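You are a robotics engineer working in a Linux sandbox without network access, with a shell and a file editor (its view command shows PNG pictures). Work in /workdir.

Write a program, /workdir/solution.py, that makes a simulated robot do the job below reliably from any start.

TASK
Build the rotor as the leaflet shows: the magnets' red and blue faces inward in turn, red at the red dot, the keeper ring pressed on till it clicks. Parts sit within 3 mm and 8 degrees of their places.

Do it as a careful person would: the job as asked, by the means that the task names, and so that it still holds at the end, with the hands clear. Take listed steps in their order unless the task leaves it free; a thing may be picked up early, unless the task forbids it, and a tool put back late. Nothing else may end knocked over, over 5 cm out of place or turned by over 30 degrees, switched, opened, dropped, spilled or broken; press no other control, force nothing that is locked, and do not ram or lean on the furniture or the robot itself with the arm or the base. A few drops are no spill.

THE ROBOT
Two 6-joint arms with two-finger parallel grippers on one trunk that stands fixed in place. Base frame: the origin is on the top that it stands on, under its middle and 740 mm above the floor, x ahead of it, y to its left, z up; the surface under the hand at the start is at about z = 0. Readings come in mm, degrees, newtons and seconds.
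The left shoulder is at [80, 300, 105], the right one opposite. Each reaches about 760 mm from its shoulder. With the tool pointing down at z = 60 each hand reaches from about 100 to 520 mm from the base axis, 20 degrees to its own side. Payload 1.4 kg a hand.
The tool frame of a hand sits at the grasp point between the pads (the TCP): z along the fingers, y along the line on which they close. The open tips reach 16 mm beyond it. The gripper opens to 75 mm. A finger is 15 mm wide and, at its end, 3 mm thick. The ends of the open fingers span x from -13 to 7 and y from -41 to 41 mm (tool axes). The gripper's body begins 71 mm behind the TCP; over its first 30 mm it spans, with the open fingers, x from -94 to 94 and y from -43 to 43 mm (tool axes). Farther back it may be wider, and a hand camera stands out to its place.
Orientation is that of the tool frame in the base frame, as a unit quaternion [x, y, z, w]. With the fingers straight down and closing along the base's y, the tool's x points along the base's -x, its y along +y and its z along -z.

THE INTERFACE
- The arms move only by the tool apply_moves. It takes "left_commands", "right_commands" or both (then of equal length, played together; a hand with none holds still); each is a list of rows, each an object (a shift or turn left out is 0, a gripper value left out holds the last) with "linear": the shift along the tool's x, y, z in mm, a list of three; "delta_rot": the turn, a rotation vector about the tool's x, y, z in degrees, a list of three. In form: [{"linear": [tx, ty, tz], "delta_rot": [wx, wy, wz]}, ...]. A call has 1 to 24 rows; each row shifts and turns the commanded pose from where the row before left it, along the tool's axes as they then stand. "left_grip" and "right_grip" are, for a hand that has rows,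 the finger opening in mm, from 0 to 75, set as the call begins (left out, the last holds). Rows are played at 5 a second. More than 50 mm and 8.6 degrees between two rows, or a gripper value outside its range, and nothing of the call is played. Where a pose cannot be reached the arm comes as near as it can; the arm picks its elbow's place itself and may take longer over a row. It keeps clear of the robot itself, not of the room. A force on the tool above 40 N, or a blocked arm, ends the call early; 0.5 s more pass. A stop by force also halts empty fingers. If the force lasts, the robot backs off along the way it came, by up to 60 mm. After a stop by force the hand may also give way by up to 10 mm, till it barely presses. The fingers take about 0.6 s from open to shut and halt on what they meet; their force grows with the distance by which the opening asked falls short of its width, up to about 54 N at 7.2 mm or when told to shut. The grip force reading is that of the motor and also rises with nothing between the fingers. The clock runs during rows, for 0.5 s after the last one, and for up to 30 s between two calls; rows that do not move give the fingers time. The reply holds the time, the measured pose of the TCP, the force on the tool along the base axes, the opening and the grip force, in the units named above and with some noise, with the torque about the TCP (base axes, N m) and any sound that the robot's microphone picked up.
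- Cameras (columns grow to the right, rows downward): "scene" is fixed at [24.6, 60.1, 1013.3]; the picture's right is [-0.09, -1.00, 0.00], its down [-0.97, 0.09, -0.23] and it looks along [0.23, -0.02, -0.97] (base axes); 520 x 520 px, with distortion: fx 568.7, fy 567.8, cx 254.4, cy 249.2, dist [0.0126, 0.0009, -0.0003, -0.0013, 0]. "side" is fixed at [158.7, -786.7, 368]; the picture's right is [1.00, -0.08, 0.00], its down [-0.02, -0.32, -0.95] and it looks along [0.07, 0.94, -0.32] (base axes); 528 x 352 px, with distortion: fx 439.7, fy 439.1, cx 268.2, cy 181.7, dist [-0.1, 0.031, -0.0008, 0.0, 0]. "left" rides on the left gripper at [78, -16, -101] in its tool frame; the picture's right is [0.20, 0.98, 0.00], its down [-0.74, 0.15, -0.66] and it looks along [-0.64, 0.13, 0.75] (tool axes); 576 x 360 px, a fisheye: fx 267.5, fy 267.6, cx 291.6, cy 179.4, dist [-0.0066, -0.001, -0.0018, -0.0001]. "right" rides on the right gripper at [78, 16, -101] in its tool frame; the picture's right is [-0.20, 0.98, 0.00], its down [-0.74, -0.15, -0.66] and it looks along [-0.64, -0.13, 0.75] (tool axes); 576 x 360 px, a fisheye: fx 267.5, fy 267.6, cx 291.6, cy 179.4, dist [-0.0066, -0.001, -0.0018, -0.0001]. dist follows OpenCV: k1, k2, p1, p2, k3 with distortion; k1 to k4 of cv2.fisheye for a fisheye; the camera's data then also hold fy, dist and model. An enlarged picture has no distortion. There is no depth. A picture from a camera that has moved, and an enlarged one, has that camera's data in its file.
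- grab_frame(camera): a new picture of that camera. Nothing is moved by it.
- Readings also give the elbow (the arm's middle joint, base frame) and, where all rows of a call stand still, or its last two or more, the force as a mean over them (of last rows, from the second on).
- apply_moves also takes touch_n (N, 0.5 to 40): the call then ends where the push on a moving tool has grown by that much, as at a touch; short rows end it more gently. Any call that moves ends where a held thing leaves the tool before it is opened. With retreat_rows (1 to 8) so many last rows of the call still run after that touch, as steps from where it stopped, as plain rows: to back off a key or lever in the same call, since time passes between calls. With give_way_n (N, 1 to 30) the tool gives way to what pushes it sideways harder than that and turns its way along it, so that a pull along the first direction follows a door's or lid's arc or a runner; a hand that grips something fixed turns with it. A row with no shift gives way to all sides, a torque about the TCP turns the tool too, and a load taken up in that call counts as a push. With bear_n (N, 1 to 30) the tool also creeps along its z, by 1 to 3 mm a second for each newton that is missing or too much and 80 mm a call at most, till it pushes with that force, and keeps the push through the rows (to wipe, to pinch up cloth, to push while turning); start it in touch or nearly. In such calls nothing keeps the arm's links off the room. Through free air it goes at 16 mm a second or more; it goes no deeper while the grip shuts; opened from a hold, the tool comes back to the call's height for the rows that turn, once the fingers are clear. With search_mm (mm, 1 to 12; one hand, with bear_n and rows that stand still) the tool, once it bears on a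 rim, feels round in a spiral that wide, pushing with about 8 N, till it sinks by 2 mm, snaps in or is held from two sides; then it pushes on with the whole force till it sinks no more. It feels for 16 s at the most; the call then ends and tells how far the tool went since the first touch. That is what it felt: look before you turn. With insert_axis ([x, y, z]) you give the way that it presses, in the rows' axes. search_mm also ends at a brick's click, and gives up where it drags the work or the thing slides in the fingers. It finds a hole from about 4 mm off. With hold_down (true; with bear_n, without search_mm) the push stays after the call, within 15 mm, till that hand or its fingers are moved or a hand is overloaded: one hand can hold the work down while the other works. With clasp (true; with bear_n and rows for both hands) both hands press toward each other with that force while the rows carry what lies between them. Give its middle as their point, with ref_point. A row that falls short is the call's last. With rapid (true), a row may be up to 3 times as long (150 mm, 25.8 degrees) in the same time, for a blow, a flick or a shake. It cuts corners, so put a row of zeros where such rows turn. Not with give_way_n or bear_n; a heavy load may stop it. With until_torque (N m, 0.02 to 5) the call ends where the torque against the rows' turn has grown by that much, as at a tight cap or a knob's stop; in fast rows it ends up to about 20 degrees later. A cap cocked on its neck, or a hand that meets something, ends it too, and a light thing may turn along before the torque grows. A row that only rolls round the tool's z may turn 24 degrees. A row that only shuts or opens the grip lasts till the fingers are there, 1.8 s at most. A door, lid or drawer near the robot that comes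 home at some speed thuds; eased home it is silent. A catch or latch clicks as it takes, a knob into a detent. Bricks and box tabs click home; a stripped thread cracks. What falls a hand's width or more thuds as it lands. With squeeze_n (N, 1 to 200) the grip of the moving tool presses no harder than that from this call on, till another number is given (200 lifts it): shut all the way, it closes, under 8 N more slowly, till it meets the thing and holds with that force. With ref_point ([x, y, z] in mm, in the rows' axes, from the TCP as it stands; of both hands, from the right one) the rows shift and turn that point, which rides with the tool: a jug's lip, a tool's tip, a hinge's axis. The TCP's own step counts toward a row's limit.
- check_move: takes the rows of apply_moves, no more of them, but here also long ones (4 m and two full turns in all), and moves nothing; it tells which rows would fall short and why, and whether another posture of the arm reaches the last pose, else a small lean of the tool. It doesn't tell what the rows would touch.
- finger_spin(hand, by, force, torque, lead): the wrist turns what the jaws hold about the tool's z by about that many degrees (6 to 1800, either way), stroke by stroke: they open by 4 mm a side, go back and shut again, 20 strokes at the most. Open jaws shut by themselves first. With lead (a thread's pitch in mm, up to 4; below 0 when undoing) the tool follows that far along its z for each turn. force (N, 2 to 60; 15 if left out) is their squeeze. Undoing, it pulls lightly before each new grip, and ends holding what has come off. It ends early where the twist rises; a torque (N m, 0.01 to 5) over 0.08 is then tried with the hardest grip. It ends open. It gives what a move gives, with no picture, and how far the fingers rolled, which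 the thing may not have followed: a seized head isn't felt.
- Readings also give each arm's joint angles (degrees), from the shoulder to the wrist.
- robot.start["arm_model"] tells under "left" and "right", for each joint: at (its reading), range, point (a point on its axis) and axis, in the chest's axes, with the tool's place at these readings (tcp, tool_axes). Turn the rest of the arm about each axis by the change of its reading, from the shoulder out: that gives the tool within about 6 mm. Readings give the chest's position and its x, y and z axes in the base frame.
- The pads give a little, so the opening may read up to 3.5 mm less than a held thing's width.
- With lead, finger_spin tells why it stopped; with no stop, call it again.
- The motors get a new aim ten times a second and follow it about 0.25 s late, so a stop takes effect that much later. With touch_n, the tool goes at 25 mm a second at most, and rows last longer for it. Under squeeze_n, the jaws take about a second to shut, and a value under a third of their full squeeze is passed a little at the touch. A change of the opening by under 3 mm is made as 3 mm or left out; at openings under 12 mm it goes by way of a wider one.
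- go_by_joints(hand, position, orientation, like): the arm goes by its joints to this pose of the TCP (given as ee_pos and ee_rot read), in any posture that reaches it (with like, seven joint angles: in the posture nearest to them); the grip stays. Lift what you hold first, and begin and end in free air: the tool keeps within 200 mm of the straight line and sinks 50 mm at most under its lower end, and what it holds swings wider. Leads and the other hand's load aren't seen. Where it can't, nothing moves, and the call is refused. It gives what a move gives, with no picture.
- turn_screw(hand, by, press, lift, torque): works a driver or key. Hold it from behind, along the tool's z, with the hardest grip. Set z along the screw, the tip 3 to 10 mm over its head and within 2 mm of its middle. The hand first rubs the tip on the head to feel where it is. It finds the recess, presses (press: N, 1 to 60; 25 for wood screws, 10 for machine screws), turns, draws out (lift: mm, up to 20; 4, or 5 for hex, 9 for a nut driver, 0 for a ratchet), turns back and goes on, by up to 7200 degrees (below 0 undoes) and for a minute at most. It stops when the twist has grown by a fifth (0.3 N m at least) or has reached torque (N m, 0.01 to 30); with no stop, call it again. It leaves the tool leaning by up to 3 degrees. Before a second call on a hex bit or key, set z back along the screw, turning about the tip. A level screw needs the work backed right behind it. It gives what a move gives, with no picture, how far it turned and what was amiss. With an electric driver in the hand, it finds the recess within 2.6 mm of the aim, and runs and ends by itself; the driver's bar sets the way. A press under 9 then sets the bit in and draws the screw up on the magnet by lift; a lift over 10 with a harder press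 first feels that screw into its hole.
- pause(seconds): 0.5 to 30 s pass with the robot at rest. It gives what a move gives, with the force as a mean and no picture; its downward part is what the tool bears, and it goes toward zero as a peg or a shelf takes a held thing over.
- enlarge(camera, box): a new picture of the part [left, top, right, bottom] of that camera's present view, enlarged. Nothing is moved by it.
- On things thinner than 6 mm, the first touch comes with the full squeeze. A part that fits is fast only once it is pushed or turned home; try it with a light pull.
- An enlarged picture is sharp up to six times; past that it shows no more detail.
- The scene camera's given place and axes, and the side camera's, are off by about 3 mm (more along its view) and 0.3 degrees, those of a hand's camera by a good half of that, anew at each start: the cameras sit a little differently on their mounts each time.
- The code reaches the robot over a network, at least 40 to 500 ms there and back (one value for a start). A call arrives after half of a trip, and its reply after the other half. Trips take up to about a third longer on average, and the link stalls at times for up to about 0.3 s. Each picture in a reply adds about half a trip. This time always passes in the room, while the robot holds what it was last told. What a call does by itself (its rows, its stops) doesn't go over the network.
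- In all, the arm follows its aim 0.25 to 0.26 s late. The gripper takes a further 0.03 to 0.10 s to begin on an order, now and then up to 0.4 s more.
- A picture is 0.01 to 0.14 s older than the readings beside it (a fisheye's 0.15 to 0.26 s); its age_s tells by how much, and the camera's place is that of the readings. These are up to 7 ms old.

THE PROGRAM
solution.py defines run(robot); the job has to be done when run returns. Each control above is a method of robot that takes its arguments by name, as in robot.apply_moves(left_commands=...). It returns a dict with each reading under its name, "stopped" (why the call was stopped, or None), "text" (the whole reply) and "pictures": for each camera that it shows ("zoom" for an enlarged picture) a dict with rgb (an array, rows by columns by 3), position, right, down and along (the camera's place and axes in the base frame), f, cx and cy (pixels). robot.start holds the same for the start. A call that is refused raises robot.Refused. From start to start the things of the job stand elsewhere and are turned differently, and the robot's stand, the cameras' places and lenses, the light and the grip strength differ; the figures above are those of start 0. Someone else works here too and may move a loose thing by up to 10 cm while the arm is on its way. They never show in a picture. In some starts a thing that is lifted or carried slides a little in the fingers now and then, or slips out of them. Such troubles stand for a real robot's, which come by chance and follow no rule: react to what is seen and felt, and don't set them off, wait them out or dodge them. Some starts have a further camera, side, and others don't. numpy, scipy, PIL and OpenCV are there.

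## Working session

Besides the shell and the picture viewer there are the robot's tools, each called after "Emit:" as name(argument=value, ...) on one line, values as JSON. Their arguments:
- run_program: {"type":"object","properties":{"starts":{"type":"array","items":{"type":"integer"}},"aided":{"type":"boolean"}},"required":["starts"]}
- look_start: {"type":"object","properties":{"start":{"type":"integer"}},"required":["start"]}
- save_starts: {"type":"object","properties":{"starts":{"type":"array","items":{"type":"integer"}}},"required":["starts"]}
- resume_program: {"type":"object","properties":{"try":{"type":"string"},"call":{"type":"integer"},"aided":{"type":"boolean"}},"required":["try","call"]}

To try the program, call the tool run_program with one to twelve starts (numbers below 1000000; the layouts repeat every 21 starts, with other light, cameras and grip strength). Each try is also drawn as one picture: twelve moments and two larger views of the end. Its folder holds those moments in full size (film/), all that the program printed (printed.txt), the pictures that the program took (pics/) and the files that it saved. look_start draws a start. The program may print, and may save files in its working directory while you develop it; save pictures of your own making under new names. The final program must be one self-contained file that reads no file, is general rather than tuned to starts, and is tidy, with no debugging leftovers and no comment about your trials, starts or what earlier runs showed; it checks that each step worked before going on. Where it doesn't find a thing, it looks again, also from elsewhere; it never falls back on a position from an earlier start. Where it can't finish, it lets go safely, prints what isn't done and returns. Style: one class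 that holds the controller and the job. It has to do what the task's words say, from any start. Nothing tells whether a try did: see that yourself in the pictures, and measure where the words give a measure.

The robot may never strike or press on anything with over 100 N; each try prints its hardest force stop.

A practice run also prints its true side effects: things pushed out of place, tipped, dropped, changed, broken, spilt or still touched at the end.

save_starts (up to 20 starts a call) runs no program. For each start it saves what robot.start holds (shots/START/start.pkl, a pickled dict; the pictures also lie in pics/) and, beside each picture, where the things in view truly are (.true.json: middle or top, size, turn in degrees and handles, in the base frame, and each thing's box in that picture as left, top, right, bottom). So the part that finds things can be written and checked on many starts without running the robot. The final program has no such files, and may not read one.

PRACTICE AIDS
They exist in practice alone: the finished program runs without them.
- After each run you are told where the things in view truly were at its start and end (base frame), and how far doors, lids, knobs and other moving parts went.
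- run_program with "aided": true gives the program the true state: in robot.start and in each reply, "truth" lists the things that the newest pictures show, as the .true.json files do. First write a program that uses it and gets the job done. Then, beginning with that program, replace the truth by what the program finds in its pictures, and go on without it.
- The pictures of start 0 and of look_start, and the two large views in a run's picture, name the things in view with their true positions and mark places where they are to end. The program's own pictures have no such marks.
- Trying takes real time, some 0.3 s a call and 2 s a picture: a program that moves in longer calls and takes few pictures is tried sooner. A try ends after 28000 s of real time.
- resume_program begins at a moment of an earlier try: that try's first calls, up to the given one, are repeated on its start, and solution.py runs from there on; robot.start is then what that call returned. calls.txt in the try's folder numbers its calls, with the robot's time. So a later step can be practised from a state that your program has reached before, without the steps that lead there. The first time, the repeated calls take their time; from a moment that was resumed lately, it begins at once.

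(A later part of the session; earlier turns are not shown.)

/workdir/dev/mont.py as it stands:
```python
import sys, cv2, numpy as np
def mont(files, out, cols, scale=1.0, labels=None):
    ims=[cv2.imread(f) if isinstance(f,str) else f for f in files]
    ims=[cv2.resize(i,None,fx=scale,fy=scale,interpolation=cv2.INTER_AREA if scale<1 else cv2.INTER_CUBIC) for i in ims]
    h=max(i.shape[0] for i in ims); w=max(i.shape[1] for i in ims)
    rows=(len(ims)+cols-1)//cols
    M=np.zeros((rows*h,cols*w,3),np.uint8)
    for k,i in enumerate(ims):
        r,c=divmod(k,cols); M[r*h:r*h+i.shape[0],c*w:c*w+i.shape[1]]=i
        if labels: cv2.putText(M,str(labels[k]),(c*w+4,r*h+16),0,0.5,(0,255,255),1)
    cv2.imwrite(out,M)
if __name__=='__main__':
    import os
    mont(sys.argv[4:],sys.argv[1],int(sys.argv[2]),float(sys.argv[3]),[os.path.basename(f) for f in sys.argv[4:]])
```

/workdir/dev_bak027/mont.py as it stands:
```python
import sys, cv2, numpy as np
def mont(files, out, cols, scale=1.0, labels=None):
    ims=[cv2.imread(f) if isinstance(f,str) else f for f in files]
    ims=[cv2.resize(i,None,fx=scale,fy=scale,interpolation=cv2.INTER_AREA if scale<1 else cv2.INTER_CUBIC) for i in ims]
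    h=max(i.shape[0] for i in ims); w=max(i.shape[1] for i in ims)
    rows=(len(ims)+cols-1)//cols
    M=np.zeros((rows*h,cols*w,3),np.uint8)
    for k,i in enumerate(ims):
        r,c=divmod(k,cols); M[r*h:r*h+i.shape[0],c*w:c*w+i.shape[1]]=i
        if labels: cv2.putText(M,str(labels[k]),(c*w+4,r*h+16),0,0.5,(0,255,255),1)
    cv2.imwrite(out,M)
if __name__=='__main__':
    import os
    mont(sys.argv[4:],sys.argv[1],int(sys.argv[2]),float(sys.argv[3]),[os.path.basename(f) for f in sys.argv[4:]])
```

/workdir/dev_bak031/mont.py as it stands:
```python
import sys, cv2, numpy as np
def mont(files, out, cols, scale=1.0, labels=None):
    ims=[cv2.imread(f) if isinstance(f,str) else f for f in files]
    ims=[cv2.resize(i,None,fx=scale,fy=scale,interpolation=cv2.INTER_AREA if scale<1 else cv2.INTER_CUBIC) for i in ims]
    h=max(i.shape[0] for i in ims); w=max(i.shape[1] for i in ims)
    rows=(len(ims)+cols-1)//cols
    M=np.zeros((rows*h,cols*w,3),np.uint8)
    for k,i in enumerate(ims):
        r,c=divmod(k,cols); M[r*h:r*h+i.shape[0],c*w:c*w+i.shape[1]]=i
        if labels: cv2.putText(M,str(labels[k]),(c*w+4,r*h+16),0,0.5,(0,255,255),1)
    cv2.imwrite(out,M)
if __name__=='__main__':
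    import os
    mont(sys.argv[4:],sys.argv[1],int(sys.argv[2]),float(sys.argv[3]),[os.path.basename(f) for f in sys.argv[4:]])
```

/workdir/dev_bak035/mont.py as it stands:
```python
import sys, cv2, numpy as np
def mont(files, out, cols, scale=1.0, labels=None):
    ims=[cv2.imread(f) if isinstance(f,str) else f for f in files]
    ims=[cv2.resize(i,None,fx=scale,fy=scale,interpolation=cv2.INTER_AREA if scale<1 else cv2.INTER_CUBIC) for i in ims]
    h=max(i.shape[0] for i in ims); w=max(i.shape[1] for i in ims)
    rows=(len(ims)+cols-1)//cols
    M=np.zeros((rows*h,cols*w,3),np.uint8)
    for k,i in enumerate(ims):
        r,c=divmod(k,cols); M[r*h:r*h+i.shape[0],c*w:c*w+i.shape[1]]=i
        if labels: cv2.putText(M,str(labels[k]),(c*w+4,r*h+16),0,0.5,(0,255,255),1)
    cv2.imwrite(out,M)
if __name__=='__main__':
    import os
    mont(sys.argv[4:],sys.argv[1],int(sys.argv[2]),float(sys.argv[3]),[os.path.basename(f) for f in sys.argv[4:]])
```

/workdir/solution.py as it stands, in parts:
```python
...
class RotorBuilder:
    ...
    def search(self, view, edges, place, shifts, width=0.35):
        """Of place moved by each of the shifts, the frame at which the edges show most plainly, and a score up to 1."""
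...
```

```bash
cd /workdir && md5sum solution.py final_040.py | cut -c1-8 | tr '\n' ' '; echo; for s in 16 7; do echo "== $s"; python3 - runs/044_start$s <<'E'
import sys,re
L=open(sys.argv[1]+'/log.txt').read().split('\n'); n=0
for i,l in enumerate(L):
    if 'STRAY at' in l and n<5:
        n+=1
        if 'TRUTH' in L[i-1] and n in (1,5): print(L[i-1][14:100])
        print(l[12:125])
        for j in range(i+1,len(L)):
            if 'MISSED' in L[j] or 'STRAY' in L[j] or 'STEP' in L[j]: break
            m=re.search(r'tip (\[.*?\]).* w ([\d.]+) F (\[.*?\])',L[j])
            if m and 'mv' in L[j] and j>i+2 and float(m.group(2))<float(re.search(r' w ([\d.]+)',l).group(1))+8:
                p=[x for x in L[i:j] if ' mv ' in x][-1]; q=re.search(r'tip (\[.*?\]).* w ([\d.]+) F (\[.*?\])',p)
                print('    down',q.group(1),'F',q.group(3),'shut',m.group(1),'w',m.group(2)); break
E
done; python3 - <<'E'
import sys,cv2,glob
sys.path.insert(0,'dev')
from mont import mont
ims=[];lab=[]
for s,ns in ((16,(29,30,41,53)),(7,(31,32,45,58))):
    f=[x for x in sorted(glob.glob('runs/044_start%d/pics/*.png'%s)) if not x.split('/')[-1].startswith('000')]
    for n in ns:
        k=n-1
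        while 'zoom' not in f[k]: k-=1
        ims.append(cv2.resize(cv2.imread(f[k]),(260,260))); lab.append('%d p%d'%(s,k+1))
mont(ims,'dev/m2.png',4,1.0,lab)
E
```

```text
07f1bb99 07f1bb99 
== 16
 TRUTH stray rotor m [342.0, 54.0, 29.0] yaw -70.00 tilt 90 [26.0, 31.0]
STRAY at [345.   64.3  25.8] [100.   0.   0.] w 24.00 tool [339.3  62.2  36.1] 20.50 21.00 put [360.6 188.   12.7
    down [337.9  62.3  34.1] F [-0.4, 0.0, 0.1] shut [337.9  62.2  34.1] w 0.00
STRAY at [345.1  64.   25.8] [100.   0.  -0.] w 24.00 tool [339.5  61.9  36.1] -159.43 21.00 put [360.6 188.   12
    down [339.2  60.9  36. ] F [-0.3, 0.4, 1.1] shut [338.8  61.6  34.7] w 0.00
STRAY at [344.3  67.2  25.6] [100.  -0.   0.] w 30.00 tool [342.3  72.9  36.1] -69.79 21.00 put [354.6 326.   13.
    down [343.3  72.6  37.8] F [1.5, 0.4, 1.6] shut [353.2  73.1  38.7] w 0.00
STRAY at [345.5  64.   25.4] [100.   0.  -0.] w 24.00 tool [339.8  61.9  36.1] 20.71 21.00 put [360.6 188.   13.2
    down [340.1  61.4  36.4] F [-0.7, -0.6, 0.7] shut [340.3  61.7  36. ] w 0.00
 TRUTH stray rotor m [342.0, 54.0, 29.0] yaw -70.00 tilt 90 [26.0, 31.0]
STRAY at [344.8  63.7  25.7] [100.   0.  -0.] w 24.00 tool [339.2  61.6  36.1] -159.38 21.00 put [360.6 188.   12
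    down [339.9  61.3  36.9] F [0.0, 1.2, 1.5] shut [339.5  61.2  35.8] w 0.00
== 7
STRAY at [338.   31.8  37.8] [-52.4  83.8  15.4] w 30.00 tool [342.6  32.4  42.4] -142.44 0.00 put [357.3 183.5  
    down [342.   32.1  42.5] F [0.1, -0.7, 0.8] shut [342.   31.8  41.1] w 0.00
STRAY at [335.3  32.8  37.5] [-45.5  88.1  12.8] w 30.00 tool [339.5  33.   42.1] 38.93 0.00 put [364.6 286.7  18
    down [339.7  32.4  43.3] F [-0.7, -0.8, 2.1] shut [339.1  33.   42.6] w 0.00
STRAY at [334.3  32.3  40. ] [-42.4  89.7  12.8] w 5.00 tool [336.5  35.3  44.8] -54.48 0.00 put [350.2 180.7  15
    down [336.6  35.1  45.3] F [0.2, 0.2, 0.8] shut [336.1  35.5  44.7] w 0.00
STRAY at [336.   30.7  39.9] [-43.3  89.   14.4] w 30.00 tool [340.   30.9  44.8] -141.38 0.00 put [358.1 183.5  
    down [339.8  31.2  44.2] F [-0.9, 0.2, 0.1] shut [339.4  31.3  42.1] w 0.00
 TRUTH stray rotor m [319.0, 38.0, 29.0] yaw -138.00 tilt 90 [26.0, 31.0]
STRAY at [332.3  26.7  40.7] [-100.     0.1    0.1] w 24.00 tool [332.3  26.7  36.1] -45.26 0.00 put [361.3 181.2
    down [332.5  26.4  37.5] F [0.6, 0.0, 0.7] shut [332.4  26.5  37.3] w 22.90
```

View /workdir/dev/m2.png

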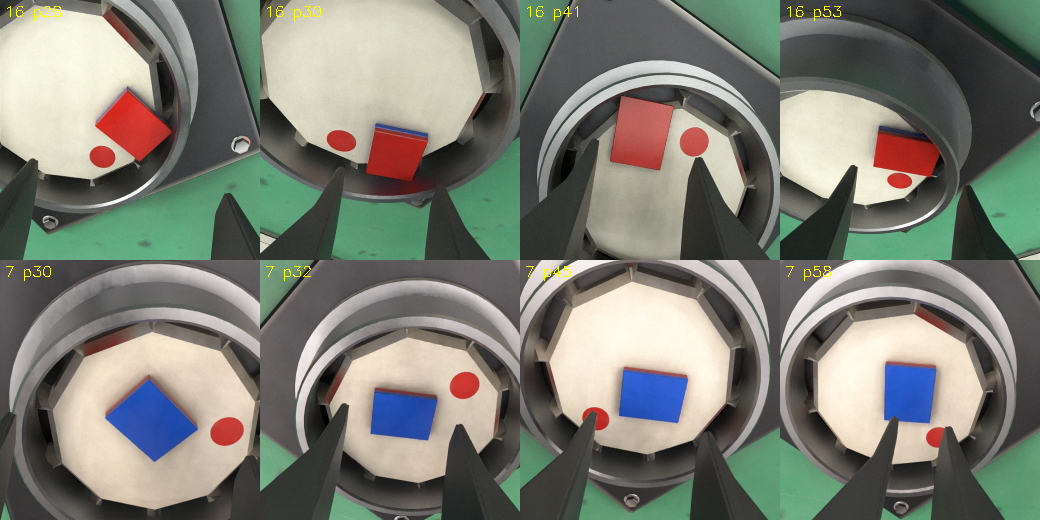

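```bash
cd /workdir && ls dev && md5sum solution.py final_040.py && wc -l dev/p*.py solution.py && ls -d */ | tail -20
```

```text
an1.py
base.py
build.py
cam.py
check.py
ed.py
lg.sh
lint.py
m.png
m2.png
mont.py
off.py
old_p4.py
p1_head.py
p2_vision.py
p3_motion.py
p4_job.py
p5_dbg.py
plot.py
scores.npy
scores5.npy
st.py
sum.py
t1.py
t2.py
t_col.py
t_conv.py
t_drop.py
t_fing.py
t_fing2.py
t_held.py
t_lean.py
t_mag.py
t_plan.py
t_rack.py
t_reach.py
t_ring.py
t_ring2.py
t_ring3.py
t_ring4.py
t_ring5.py
t_ring6.py
t_ring7.py
t_scene.py
t_search.py
t_settle.py
vis.py
x1.py
x2.py
x3.py
x4.py
x5.py
x6.py
x7.py
x8.py
x9.py
07f1bb99d960093831ddfc660700b34f  solution.py
07f1bb99d960093831ddfc660700b34f  final_040.py
   134 dev/p1_head.py
   319 dev/p2_vision.py
   265 dev/p3_motion.py
   708 dev/p4_job.py
    87 dev/p5_dbg.py
    14 dev/plot.py
  1378 solution.py
  2905 total
dev/
dev_bak017/
dev_bak019/
dev_bak021/
dev_bak023/
dev_bak024/
dev_bak025/
dev_bak027/
dev_bak031/
dev_bak035/
pics/
runs/
shots/
start0/
```

```bash
cd /workdir && cat dev/p4_job.py
```

```text
    # ------------------------------------------------------------------ finding the parts

    def views(self):
        """Views of the table: from above, then from the hands."""
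        self.park(*self.arms.values())
        view = self.look_down()
        self.overview = self.overview or view
        yield view
        for arm in self.arms.values():
            for y, yaw in ((400, 30), (260, 0), (140, -30)):
                self.travel(arm, at_tip([290, arm.side * y, 150], arm.side * yaw, -15))
                yield self.look(arm)

    def find(self, name, around, reach, yaws=(0,), step=2.0):
        """The frame of a part on the table."""
        for count, view in enumerate(self.views()):
            score, place = self.match(view, self.template(name), around, reach, yaws, step)
            self.log('find', name, score, place[:3, 3])  #DBG
            if score > (0.62 if count else 0.52):
                return place
            if name == RING.name and not count:
                # Fallen onto the grey jig, the ring still shows there as what has changed since the first look.
                change = abs(cv2.GaussianBlur(view.rgb - self.overview.rgb, (0, 0), 0.8)).max(2)
                view.classes = np.maximum(view.classes, np.clip((12 - change) / 4, -1, 1)[:, :, None])
                score, place = self.match(view, self.template(name), self.jig[:2, 3], 160)
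                self.log('find changed', name, score, place[:3, 3])  #DBG
                if score > 0.25:
                    return place
        raise Missed(f'the {name} is not seen')

    def find_jig(self):
        place = self.find('jig', (350, 0), 300, range(0, 360, 10), 3.0)
        self.park(*self.arms.values())
        view = self.look_down(carry(place, self.circle(100, 0, 8)))
        seen, quality = self.fit(view, self.jig_edges, place, [5, 5, 0.05, 0.01, 0.01, 5], 6)
        self.jig = level(seen, 0) if quality > 0.4 else place
        self.log('jig', quality, self.jig[:3, 3], heading(self.jig[:, 0]))  #DBG

    def find_rack(self, side):
        place = self.find('rack', self.jig[:2, 3] + [0, side * 260], 200, range(-90, 90, 3))
        rack = SimpleNamespace(name=f'rack {side}', place=place, magnets={})
        view = self.count_magnets(rack)
        seen, quality = self.fit(view, lambda eye: self.rack_edges(rack, eye), place, [4, 4, 0.05, 0.01, 0.01, 3], 5)
        if quality > 0.4:
            rack.place = level(seen, 0)
        self.log('rack', quality, rack.place[:3, 3], heading(rack.place[:, 0]), rack.magnets)  #DBG
        self.racks.append(rack)

    def count_magnets(self, rack):
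        """Notes which slots of the rack hold a magnet, and which way round."""
        self.park(*self.arms.values())
        view = self.look_down(carry(rack.place, [[0, -RACK_HALF[1], 0], [0, RACK_HALF[1], 0]]))
        sides = {slot: self.red_side(view, rack.place @ self.slot_frame(slot, 1)) for slot in SLOTS}
        rack.magnets = {slot: red for slot, red in sides.items() if red}
        return view

    def red_side(self, view, place):
        """To which side of place's x a standing magnet shows its red face; 0 if there is none."""
        x = np.arange(-12, 12.1, 0.4)
        points = np.stack(np.meshgrid(x, np.linspace(-7, 7, 8), [MAGNET_HALF[2]], indexing='ij'), -1)[:, :, 0]
        classes = self.sample(np.float32(view.classes @ np.c_[RED, BLUE]), self.pixels(view, carry(place, points)))
        red, blue = (classes.mean(1).T + 1) * 0.2
        self.log('red_side', red.sum(), blue.sum(), red @ x / (red.sum() + 1e-6), blue @ x / (blue.sum() + 1e-6))  #DBG
        if min(red.sum(), blue.sum()) < 0.3 or red.sum() + blue.sum() < 2.5:
            return 0
        return int(np.sign(red @ x / red.sum() - blue @ x / blue.sum()))

    def sight(self, arm, view, where, place, model):
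        """Corrects the arm's pose by a fixed part in its picture, searching wider as needed. False if it isn't seen."""
        def searches():
            if where in arm.offsets:
                yield 5, None, [4, 4, 4, 1, 1, 1]
            if arm.offsets:
                yield 11, None, [8, 8, 7, 1.5, 1.5, 2]
            yaws = heading(place[:, 0]) + np.arange(-8, 9, 4)
            yield 8, self.match(view, self.template(where.split()[0]), place[:2, 3], 36, yaws)[1], [20, 20, 20, 6, 6, 6]

        best = (0.55, None)
        for reach, start, sigma in searches():
            best = max(best, self.fit(view, model, place, sigma, reach, start, self.pose(arm)[:3, 3])[::-1], key=first)
            if best[0] > 0.9:
                break
        if best[1] is not None:
            self.register(arm, where, place, best[1])
            view.pose = place @ inv(best[1]) @ view.pose
        return best[1] is not None

    def see_jig(self, arm, view=None):
        return self.sight(arm, view or self.look(arm), 'jig', self.jig, self.jig_edges)

    def see_rack(self, arm, rack, view=None):
        return self.sight(arm, view or self.look(arm), rack.name, rack.place, lambda eye: self.rack_edges(rack, eye))

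    def gaze(self, arm, spot, aside=0.0):
        """Takes the open fingers to spot, the camera toward the shoulder, leaning no more than the reach asks."""
        poses = [at_tip(spot, heading(spot - arm.points[0]) + aside, -lean) for lean in range(0, 45, 5)]
        self.travel(arm, min(poses, key=lambda pose: self.strain(arm, pose, 10) + tilt(pose)), 'jig', 75)

    def meet_jig(self, arm):
        """The arm's first look at the jig, which tells how far its readings are off."""
        way = (self.jig[:3, 3] - arm.points[0]) * [1, 1, 0]
        for short, z in ((45, 100), (70, 120), (20, 90)):
            self.gaze(arm, self.jig[:3, 3] - way / norm(way) * short + UP * z)
            if self.see_jig(arm):
                return
        raise Missed(f'the {arm.name} hand does not see the jig')

    # ------------------------------------------------------------------ holding

    def take(self, arm, where, place, grip, thickness):
        """Goes down on the part at place and lifts it. Gives its frame in the tool."""
        self.move(arm, place @ grip, 4)
        self.set_grip(arm, 0, 6)
        if not max(2.0, thickness - 4) < arm.width < thickness + 4:
            raise Missed('the fingers did not close on the part')
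        held, arm.load = inv(self.pose(arm)) @ place, (where, self.pose(arm))
        self.rise(arm, CLEAR, 7)
        return held

    def see_held(self, arm, view, model, held, sigma, enough, play=0):
        """The held part's frame in the tool, measured anew: it may have slid or swung between the pads.
        A fit of the quality enough is taken at once; with play, the part is first sought that far along the pads."""
        tool, pads, best = self.pose(arm), TIP - [0, 0, 4], (0.45, held)
        for slide, swing in ((0, 0), (4, 0), (-3, 0), (2, 10), (2, -10), (8, 0), (3, 22), (3, -22), (4, 36), (4, -36)):
            R = rot([0, swing, 0])
            guess = frame(pads - R @ pads + [0, 0, slide], R) @ held
            edges = model(carry(inv(tool @ guess), view.pose[:3, 3]), guess)
            start = self.search(view, edges, tool @ guess, grid(tool, [play, play / 5, 0], 0.3))[1]
            seen, quality = self.fit(view, lambda eye: model(eye, guess), start, sigma, 1.5 if play else 5,
                                     None, carry(tool, TIP))
            best = max(best, (quality - 0.18 * (slide != 0), inv(tool) @ seen), key=first)
            if best[0] > enough:
                break
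        self.log('held', best[0], 'moved', (inv(held) @ best[1])[:3, 3], rotvec((inv(held) @ best[1])[:3, :3]))  #DBG
        return best[1]

    def line_up(self, arm, held, goal, see):
        """Brings the held part to goal till the pictures agree. see measures the part and the place below it."""
        held, sighted = see(held)
        for _ in range(5):
            self.settle(arm, goal @ inv(held), 0.9, 3)
            held, sighted = see(held)
            miss = (self.pose(arm) @ held)[:3, 3] - goal[:3, 3]
            self.log('line_up', miss, sighted)  #DBG
            if sighted and norm(miss * [1, 1, 0.3]) < 1.2:
                break
        if not sighted:
            raise Missed('the place for the held part is not seen')
        return held

    def let_go(self):
        """Sets what a hand holds back where it was taken, and lifts the hands clear."""
        for arm in self.arms.values():
            if arm.load:
                where, pose = arm.load
                try:
                    self.travel(arm, at_height(pose, CLEAR), where)
                    for _ in range(4):
                        self.settle(arm, shifted(pose, UP * 22))
                        self.move(arm, pose, 3)
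                        if self.pose(arm)[2, 3] < pose[2, 3] + 4:
                            break
                except Missed:
                    pass
            if not arm.parked:
                self.release(arm, arm.width + 12)

    def release(self, arm, width):
        """Opens the fingers where they are and lifts them clear."""
        arm.load = None
        if abs(arm.bias).max() > 0.8:
            arm.bias[:] = 0
            self.move(arm, self.pose(arm))
        self.set_grip(arm, min(width, 75))
        self.rise(arm, CLEAR)

    # ------------------------------------------------------------------ the steel ring and the keeper

    def strain(self, arm, pose, margin=6.0):
        """A cost for the joints coming nearer to their ends than margin with the tool above pose."""
        return 20 * max(0, margin - self.margin(arm, at_height(pose, max(CLEAR, tip_height(pose)))))

    def crowding(self, spot):
        """A cost for fingers at that spot being near a rack or the jig."""
        gaps = [norm(np.maximum(abs(carry(inv(place), spot)[:2]) - half, 0))
                for place, half in [(self.jig, PLATE_HALF)] + [(rack.place, RACK_HALF) for rack in self.racks]]
        return 2 * max(0, 45 - min(gaps))

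    def plan_round(self, part, place):
        """The arm, its grip on the part's wall, and the part's frames at place and on the jig that suit that grip."""
        def turned(T, bearing):
            return T @ frame(np.zeros(3), turn(bearing - heading(T[:, 0])))

        options, seat = [], shifted(self.jig, UP * part.seat)
        for arm, yaw, lean in product(self.arms.values(), (90, -90), LEANS[:5]):
            # A finger widens toward its back, so the middle of its hold lies behind its tip.
            ahead = down(yaw)[:, 0] * 0.43 * part.grip
            grip = at_tip(ahead + [part.radius, 0, part.height - part.grip], yaw, lean)
            takes, puts = [], []
            for aside in range(-120, 121, 30):
                take = turned(place, heading(arm.points[0] - place[:3, 3]) + aside)
                cost = self.strain(arm, take @ grip) + self.crowding(carry(take @ grip, TIP))
                takes.append((cost + abs(aside) / 15, take))
            # On the jig the ring's inner finger has to come down at a pocket, between the ribs.
            for bearing in heading(seat[:, 0]) + 36 * np.arange(POLES) - heading(carry(grip, TIP)) * (part is RING):
                aside = abs(wrap(bearing - heading(arm.points[0] - seat[:3, 3])))
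                if aside < 100:
                    puts.append((self.strain(arm, turned(seat, bearing) @ grip) + aside / 15, turned(seat, bearing)))
            take, put = min(takes, key=first), min(puts, key=first)
            cost = take[0] + put[0] + lean ** 2 / 10 + norm((arm.points[0] - place[:3, 3])[:2]) / 100
            options.append((cost, arm, grip, take[1], put[1]))
        self.log('plan', part.name, *[x for o in [min(options, key=first)] for x in (o[0], o[1].name, heading(o[3][:, 0]), heading(o[4][:, 0]))])  #DBG
        return min(options, key=first)[1:]

    def round_edges(self, part, eye):
        return self.steel_edges(eye) if part is RING else self.keeper_edges(eye)

    def see_round(self, arm, part, place):
        """The frame of the part that lies near place. Where it lies flat, it corrects the arm's height and tilt."""
        view, near_jig = self.look(arm), norm((place - self.jig)[:2, 3]) < 150
        if near_jig:
            self.see_jig(arm, view)
        score, start = self.match(view, self.template(part.name), place[:2, 3], 40, [heading(place[:, 0])])
        model = self.ring_edges if part is RING else self.keeper_edges
        seen, quality = self.fit(view, model, start, [5, 5, 4, 0.7, 0.7, 0.01], 4)
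        self.log('see', part.name, score, quality, seen[:3, 3] - place[:3, 3], tilt(seen))  #DBG
        if score > 0.5 and quality > 0.65 and tilt(seen) < 3 and not near_jig:
            self.register(arm, part.name, level(seen, 0), seen)
            return level(seen, 0)
        seen, quality = self.see_propped(view, part, place)
        if quality < 0.5:
            raise Missed(f'the {part.name} is no longer where it was')
        return seen

    def see_propped(self, view, part, place):
        """The frame of a part near place that may rest on something, as after a fall, and the quality of that fit."""
        slopes = [slope * way for slope in (8, 16, 24, 32) for way in self.circle(1, 0, slope // 2 + 2)]
        guesses = [frame([*place[:2, 3], height], rot(slope) @ level(place)[:3, :3])
                   for slope, height in product([np.zeros(3)] + slopes, range(0, 41, 10))
                   if height > part.radius * np.radians(norm(slope)) - 6]
        return self.seek(view, lambda eye, _: self.round_edges(part, eye), guesses, grid(np.eye(4), [27, 27, 0], 3),
                         [6, 6, 8, 8, 8, 0.01], [place])

    def cover_round(self, view, part, place):
        inner = part.radius - part.wall / 2 - 1
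        outer = part.radius + part.wall / 2 + 1
        foot = RING_FLANGE + 1 if part is RING else outer
        section = [[inner, 0, 0], [inner, 0, part.height + 1], [outer, 0, part.height + 1], [foot, 0, 3], [foot, 0, 0]]
        for k in range(24):
            self.cover(view, carry(place, np.vstack([section @ turn(15 * j) for j in (k, k + 1)])))

    def seated(self, part, place):
        off = place[:3, 3] - self.jig[:3, 3]
        self.log('on jig', part.name, off, tilt(place))  #DBG
        return norm(off[:2]) < 2.5 and off[2] < part.seat + 3 and tilt(place) < 3

    def mount(self, part):
        """Finds the ring or the keeper, takes it by its wall and puts it on the jig."""
        place = self.find(part.name, (350, 0), 520)
        for _ in range(2):
            arm, grip, place, goal = self.plan_round(part, place)
            self.travel(arm, at_height(place @ grip, CLEAR + 8), grip=part.wall + 28)
            place = self.see_round(arm, part, place)
            self.dbg_truth('lying', place[:3, 3], 40)  #DBG
            if self.seated(part, place):
                return
            if tilt(place) < 4:
                break
        above = shifted(grip, UP * (part.grip + 11))
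        self.settle(arm, place @ above, 2)
        place = self.see_round(arm, part, place)
< truncated lines 273-451 >
...et does not go into its pocket')

    def check_pocket(self, arm, pocket):
        """Looks at the pocket from two heights, and notes it as filled if its magnet is seen at its seat."""
        self.filled.add(pocket)
        for width, height in ((30, CLEAR), (50, CLEAR + 25)):
            self.rise(arm, height)
            self.set_grip(arm, width, 2)
            self.see_jig(arm)
            if self.see_magnet(arm, self.pocket_frame(pocket)):
                return True
            self.log('NOT SEATED')  #DBG
        self.filled.remove(pocket)
        return False

    def check_slot(self, arm, grip, rack, slot, red):
        """Looks at the slot, and notes its magnet if that has slipped back into it."""
        self.travel(arm, at_height(rack.place @ self.slot_frame(slot, red) @ grip, CLEAR - 12), rack.name, 30)
        self.see_rack(arm, rack)
        if self.see_magnet(arm, rack.place @ self.slot_frame(slot, red)):
            rack.magnets[slot] = red

    def fit_magnet(self, pocket):
        """Fills the pocket with its magnet, from the rack or from wherever an earlier attempt has left it."""
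        arm, grip, rack, slot, red = self.plan[pocket]
        if slot not in rack.magnets:
            self.check_slot(arm, grip, rack, slot, red)
        if slot in rack.magnets:
            held = self.take_magnet(arm, grip, rack, slot)
        else:
            self.travel(arm, at_height(self.pocket_frame(pocket) @ grip, CLEAR), 'jig', 30)
            if self.check_pocket(arm, pocket):
                return
            held = self.take_stray(arm, grip)
        self.insert_magnet(arm, self.between_pads(held), pocket)
        if not self.check_pocket(arm, pocket):
            raise Missed('a magnet is not seated in its pocket')

    # ------------------------------------------------------------------ a fallen magnet

    def ground(self, points, margin=0.0):
        """How high the work on the table stands under each of the points, or within margin of it."""
        radius = norm((points - self.jig[:3, 3])[:, :2], axis=1)
        heights = [np.select([radius < HUB_R - margin, radius < RING_OUT + margin], [HUB_TOP, RING_TOP])]
        boxes = [(self.jig, PLATE_HALF, PLATE_TOP), (self.keeper, KEEPER_OUT, KEEPER_HEIGHT)]
        for rack in self.racks:
            boxes += [(rack.place, RACK_HALF, RACK_THICK), (rack.place, (6, SLOTS[-1] + 15), SLOT_Z)]
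            boxes += [(rack.place @ self.slot_frame(slot, 1), MAGNET_HALF[:2], SLOT_Z + MAGNET_HALF[2])
                      for slot in rack.magnets]
        for place, half, height in boxes:
            heights.append(height * np.all(abs(carry(inv(place), points)[:, :2]) - margin < half, axis=1))
        return np.max(heights, axis=0)

    def lowest(self, tool, width):
        """How low the fingertips get under that frame, opened for a thing of that width, before they meet the work."""
        fingers = np.array(self.gripper_bodies(width + PLAY)[:6])
        points = carry(tool, np.linspace(fingers[:, :4], fingers[:, 4:], 6).reshape(-1, 3))
        return tip_height(tool) + (self.ground(points, 2) - points[:, 2]).max()

    def awkward(self, arm, margin, *poses):
        """A cost for the tool at these frames straining the arm, or coming within margin of the work."""
        rear = list(product((-94, -70), np.linspace(-43, 43, 5), (-71, -101)))
        bulk = np.vstack(self.gripper_bodies(40) + [rear, arm.mount[:3, 3] + 22 * CORNERS])
        points = np.vstack([carry(pose, bulk) for pose in poses])
        ground = self.ground(points, margin)
        if np.any((ground > 0) & (ground > points[:, 2] - margin / 2)):
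            return np.inf
        return sum(self.strain(arm, pose, 7 + margin / 4) for pose in poses)

    def cover_known(self, view, margin=2.5):
        """Masks out the red dot and the magnets in racks and pockets."""
        self.cover(view, carry(self.jig, self.circle(DOT_R + margin, HUB_TOP, 12) + [DOT_AT, 0, 0]))
        places = [rack.place @ self.slot_frame(slot, 1) for rack in self.racks for slot in rack.magnets]
        for place in places + [self.pocket_frame(pocket) for pocket in self.filled]:
            self.cover(view, carry(place, CORNERS * (MAGNET_HALF + margin)))

    def find_stray(self):
        """Roughly where the fallen magnet lies, and spots of bare table to work on."""
        spots = grid(np.eye(4), [160, 420, 0], 2) + self.jig[:3, 3] - [30, 0, 0]
        heights = np.minimum(self.ground(spots) + 10, 32)[:, None]
        bare = np.all(spots % 36 < 2, axis=1) & (norm(spots, axis=1) > 220)
        for count, view in enumerate(self.views()):
            self.cover_known(view, 10 if count else 2.5)
            uv = self.pixels(view, spots + UP * heights)
            if not count:
                bare &= self.sample(cv2.blur((view.classes @ GREEN > 0) * view.clear, (45, 45)), uv) > 0.9
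            # Red, blue and the purple of a magnet seen edge-on all lack green.
            rgb = cv2.GaussianBlur(view.rgb, (0, 0), 0.7)
            paint = rgb @ [1, -2, 1] > 0.21 * (rgb.mean(2) + 30)
            share = self.sample(cv2.GaussianBlur(paint * view.clear, (0, 0), 3), uv)
            self.log('stray', share.max(), spots[share.argmax()])  #DBG
            if share.max() > (0.6 if count else 0.13):
                return spots[share.argmax()], spots[bare]
        raise Missed('a fallen magnet is not seen')

    def stray_edges(self, eye, place):
        """The edges of a fallen magnet, less those that are hidden if it sticks in a slot."""
        edges = self.magnet_edges(eye)
        if self.ground(place[None, :3, 3])[0] != SLOT_Z or abs(place[2, 0]) > 0.3 or place[2, 3] < SLOT_Z - 5:
            return edges
        return edges[carry(place, edges[:, :3])[:, 2] > SLOT_Z]

    def see_stray(self, arm, guesses):
        """The fallen magnet's frame and the quality of that fit. An axis that is nearly upright is taken to be so."""
        view = self.look(arm, guesses[0][:3, 3] + 30 * CORNERS)
        self.cover_known(view)
        seen, quality = self.seek(view, self.stray_edges, guesses, grid(np.eye(4), [16, 16, 0], 2), [4, 4, 4, 9, 9, 9])
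        axis = seen[:3, abs(seen[2, :3]).argmax()]
        if abs(axis[2]) > 0.97:
            seen[:3, :3] = rot(np.degrees(np.cross(axis, UP * np.sign(axis[2])))) @ seen[:3, :3]
        return seen, quality

    def examine_stray(self, arm, spot):
        """The frame of the magnet that lies near spot. In the open it lies square, and corrects the arm's height."""
        floor, in_open = min(self.ground(spot[None])[0], HUB_TOP), not self.ground(spot[None], 25)[0]
        pitches = [(0, 24), (90, 360), (-90, 360)] + ([] if in_open else [(32, 36), (-32, 36), (62, 45), (-62, 45)])
        attitudes = [turn(yaw) @ rot([0, pitch, 0]) @ rot([swing, 0, 0]) for pitch, step in pitches
                     for yaw, swing in product(range(0, 360, step), range(0, 180, 90 if in_open and not pitch else 15))]
        guesses = [frame(spot + UP * (floor + abs(R[2]) @ MAGNET_HALF), R) for R in attitudes]
        slots = [(rack, rack.place @ self.slot_frame(slot, red))
                 for rack, slot, red in product(self.racks, SLOTS, (1, -1)) if slot not in rack.magnets]
        slots = [(rack, place) for rack, place in slots if norm((place[:3, 3] - spot)[:2]) < 25]
        guesses += [place @ frame(UP * lift, rot([swing, 0, 0]))
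                    for (_, place), lift, swing in product(slots, (0, 4, 9), range(0, 180, 10))]
        seen, quality = None, 0.45
        for aside in (0, 60, -60):
            self.gaze(arm, spot + UP * CLEAR, aside)
            if slots:
                self.see_rack(arm, slots[0][0])
            seen, quality = max((seen, quality), self.see_stray(arm, guesses), key=itemgetter(1))
            if quality > 0.75:
                break
        if seen is None:
            raise Missed('a fallen magnet is not made out')
        place = shifted(seen, UP * in_open * (abs(seen[2, :3]) @ MAGNET_HALF - seen[2, 3]))
        self.register(arm, 'magnet', place, seen)
        return place

    @staticmethod
    def slant_grip(place):
        """The tool's frame that takes a flat magnet by its edges, at the end that is to become its top."""
        return at_height(at_tip(carry(place, UP * 8), heading(place[:, 2]), SLANT), place[2, 3] - MAGNET_HALF[0] - 2)

    def free_grip(self, arm, place):
        """The tool's frame that gets the best hold on a magnet in any attitude, and the axis on which it closes."""
        corners, options = carry(place, CORNERS * MAGNET_HALF), []
        low, top = corners[:, 2].min(), corners[:, 2].max()
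        spot = 0.3 * place[:3, 3] + 0.7 * corners[corners[:, 2] > top - 6].mean(0)
        for axis, sense, lean, along in product(range(3), (1, -1), LEANS, (0, 6, -6)):
            across = place[:3, axis] * sense
            tool = at_tip(spot + np.cross(across, UP) * along, heading(across) - 90, lean)
            lowest = self.lowest(tool, 2 * MAGNET_HALF[axis])
            tool = at_height(tool, max(top - 9, low - 2, lowest - 2))
            cost = 100 * across[2] ** 2 + 15 * max(0, lowest + 5 - top) + abs(lean) / 3 + abs(along) + 3 * (axis != 1)
            repeats = sum(tool[:3, 0] @ fumble[:3, 0] > 0.7 for fumble in self.fumbles)
            options.append((cost + self.strain(arm, tool) + 40 * repeats, tool, axis))
        return min(options, key=first)[1:]

    def plan_stray(self, arm, place, grip, spots):
        """The next step for the fallen magnet: the tool's frames that take it and set it down, and the width taken.
        Upright, it is taken for good; flat and in the open, it is stood up; else it is laid in the open."""
        sizes = 2 * MAGNET_HALF
        spots = sorted(spots, key=lambda spot: norm(spot - place[:3, 3]))
        benches = [frame(spot, turn(yaw)) for spot, yaw in product(spots, range(0, 360, 45))
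                   if 220 < norm((spot - arm.points[0])[:2]) < 380]
        if not benches:
            raise Missed('there is no bare table to stand a fallen magnet on')
        for end in (place, place @ frame(np.zeros(3), rot([180, 0, 0]))):
            tool = end @ grip
            if end[2, 2] > 0.99 and self.lowest(tool, sizes[0]) < tip_height(tool) and self.strain(arm, tool) < 30:
                return tool, None, sizes[0]
            tool = self.slant_grip(end)
            if abs(end[2, 0]) > 0.99 and self.awkward(arm, 10, tool) < 50:
                stands = [shifted(bench, UP * (MAGNET_HALF[2] - 3)) for bench in benches]
                stand = min(stands, key=lambda T: self.awkward(arm, 24, T @ inv(end) @ tool, T @ grip))
                return tool, stand @ inv(end) @ tool, sizes[1]
        tool, axis = self.free_grip(arm, place)
        foot = min(place[2, 3] - abs(place[2, :3]) @ MAGNET_HALF, tip_height(tool) + 2)
        base = frame([*place[:2, 3], foot], turn(heading(place[:, 2])))
        # Held by its faces, it is set down askew, so that it falls flat.
        askew = frame(np.zeros(3), rot(base[:3, :3].T @ tool[:3, 0] * 25 * (axis == 0)))
        flat = frame(UP * MAGNET_HALF[0], rot([0, 90, 0]))
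        puts = [(bench @ askew @ inv(base) @ tool, self.slant_grip(bench @ flat)) for bench in benches]
        return tool, min(puts, key=lambda poses: self.awkward(arm, 24, *poses))[0], sizes[axis]

    def set_down(self, arm, target):
        """Lowers the held magnet near target in small steps till the table takes it. Then eases the push,
        which bends the soft wrist forward and would tip the magnet."""
        self.travel(arm, at_height(target, CLEAR))
        self.settle(arm, shifted(target, UP * 24), 1.5)
        for height in range(22, -11, -2):
            self.move(arm, shifted(target, UP * height))
            self.log('STEP', height, (self.pose(arm) - target)[:3, 3] - UP * height)  #DBG
            if self.pose(arm)[2, 3] > target[2, 3] + height + 3.5:
                break
        self.settle(arm, at_height(target, tip_height(self.pose(arm)) - 1), 1.2, 3)

    def take_stray(self, arm, grip):
        """Brings a fallen magnet upright, step by step, and takes it. Gives its frame in the tool."""
        self.keeper = self.find(KEEPER.name, (350, 0), 520)
        for _ in range(6):
            spot, spots = self.find_stray()
            place = self.examine_stray(arm, spot)
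            self.dbg_truth('stray', place[:3, 3], 18)  #DBG
            tool, put, width = self.plan_stray(arm, place, grip, spots)
            self.log('STRAY at', place[:3, 3], place[2, :3] * 100, 'w', width, 'tool', carry(tool, TIP), heading(-tool[:, 0]), tilt(tool), 'put', *(() if put is None else (carry(put, TIP), heading(-put[:, 0]), tilt(put))))  #DBG
            top = place[2, 3] + abs(place[2, :3]) @ MAGNET_HALF
            above = at_height(tool, max(top, self.lowest(tool, width)) + 12)
            self.fumbles.append(tool)
            self.travel(arm, at_height(tool, CLEAR), 'magnet', width + PLAY)
            self.settle(arm, above, 2)
            seen, quality = self.see_stray(arm, [place])
            if quality > 0.5:
                self.register(arm, 'magnet', place, frame(seen[:3, 3], place[:3, :3]))
            self.settle(arm, above, 1.2)
            held = self.take(arm, 'magnet', place, inv(place) @ tool, width)
            self.fumbles.clear()
            if put is None:
                return held @ frame(np.zeros(3), rot([0 if place[2, 2] > 0 else 180, 0, 0]))
            self.set_down(arm, put)
            self.release(arm, width + PLAY)
        raise Missed('a fallen magnet is not brought upright')

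    # ------------------------------------------------------------------ the job

    def persist(self, step, *arguments):
        """Does a step; after a miss lets go and does it again."""
        for _ in range(6):
            try:
                return step(*arguments)
            except (Missed, self.robot.Refused) as miss:
                reason = str(miss)
                self.log('MISSED', reason)  #DBG
                self.dbg_save('missed')  #DBG
                self.let_go()
        raise Missed(reason)

    def run(self):
        try:
            for arm in self.arms.values():
                self.calibrate_camera(arm)
            self.persist(self.find_jig)
            for side in (1, -1):
                self.persist(self.find_rack, side)
            for hand in ('right', 'left'):
                self.persist(self.meet_jig, self.arms[hand])
            self.persist(self.mount, RING)
            self.ring_on = True
            self.persist(self.plan_magnets)
            self.dbg_save('magnets')  #DBG
            for pocket in ORDER:
                self.persist(self.fit_magnet, pocket)
            self.dbg_save('keeper')  #DBG
            self.persist(self.fit_keeper)
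            print('The rotor is built.')
        except Missed as reason:
            print(f'Not done, with {len(self.filled)} of {POLES} magnets seated and the keeper not fast: {reason}.')
        self.park(*self.arms.values())
```

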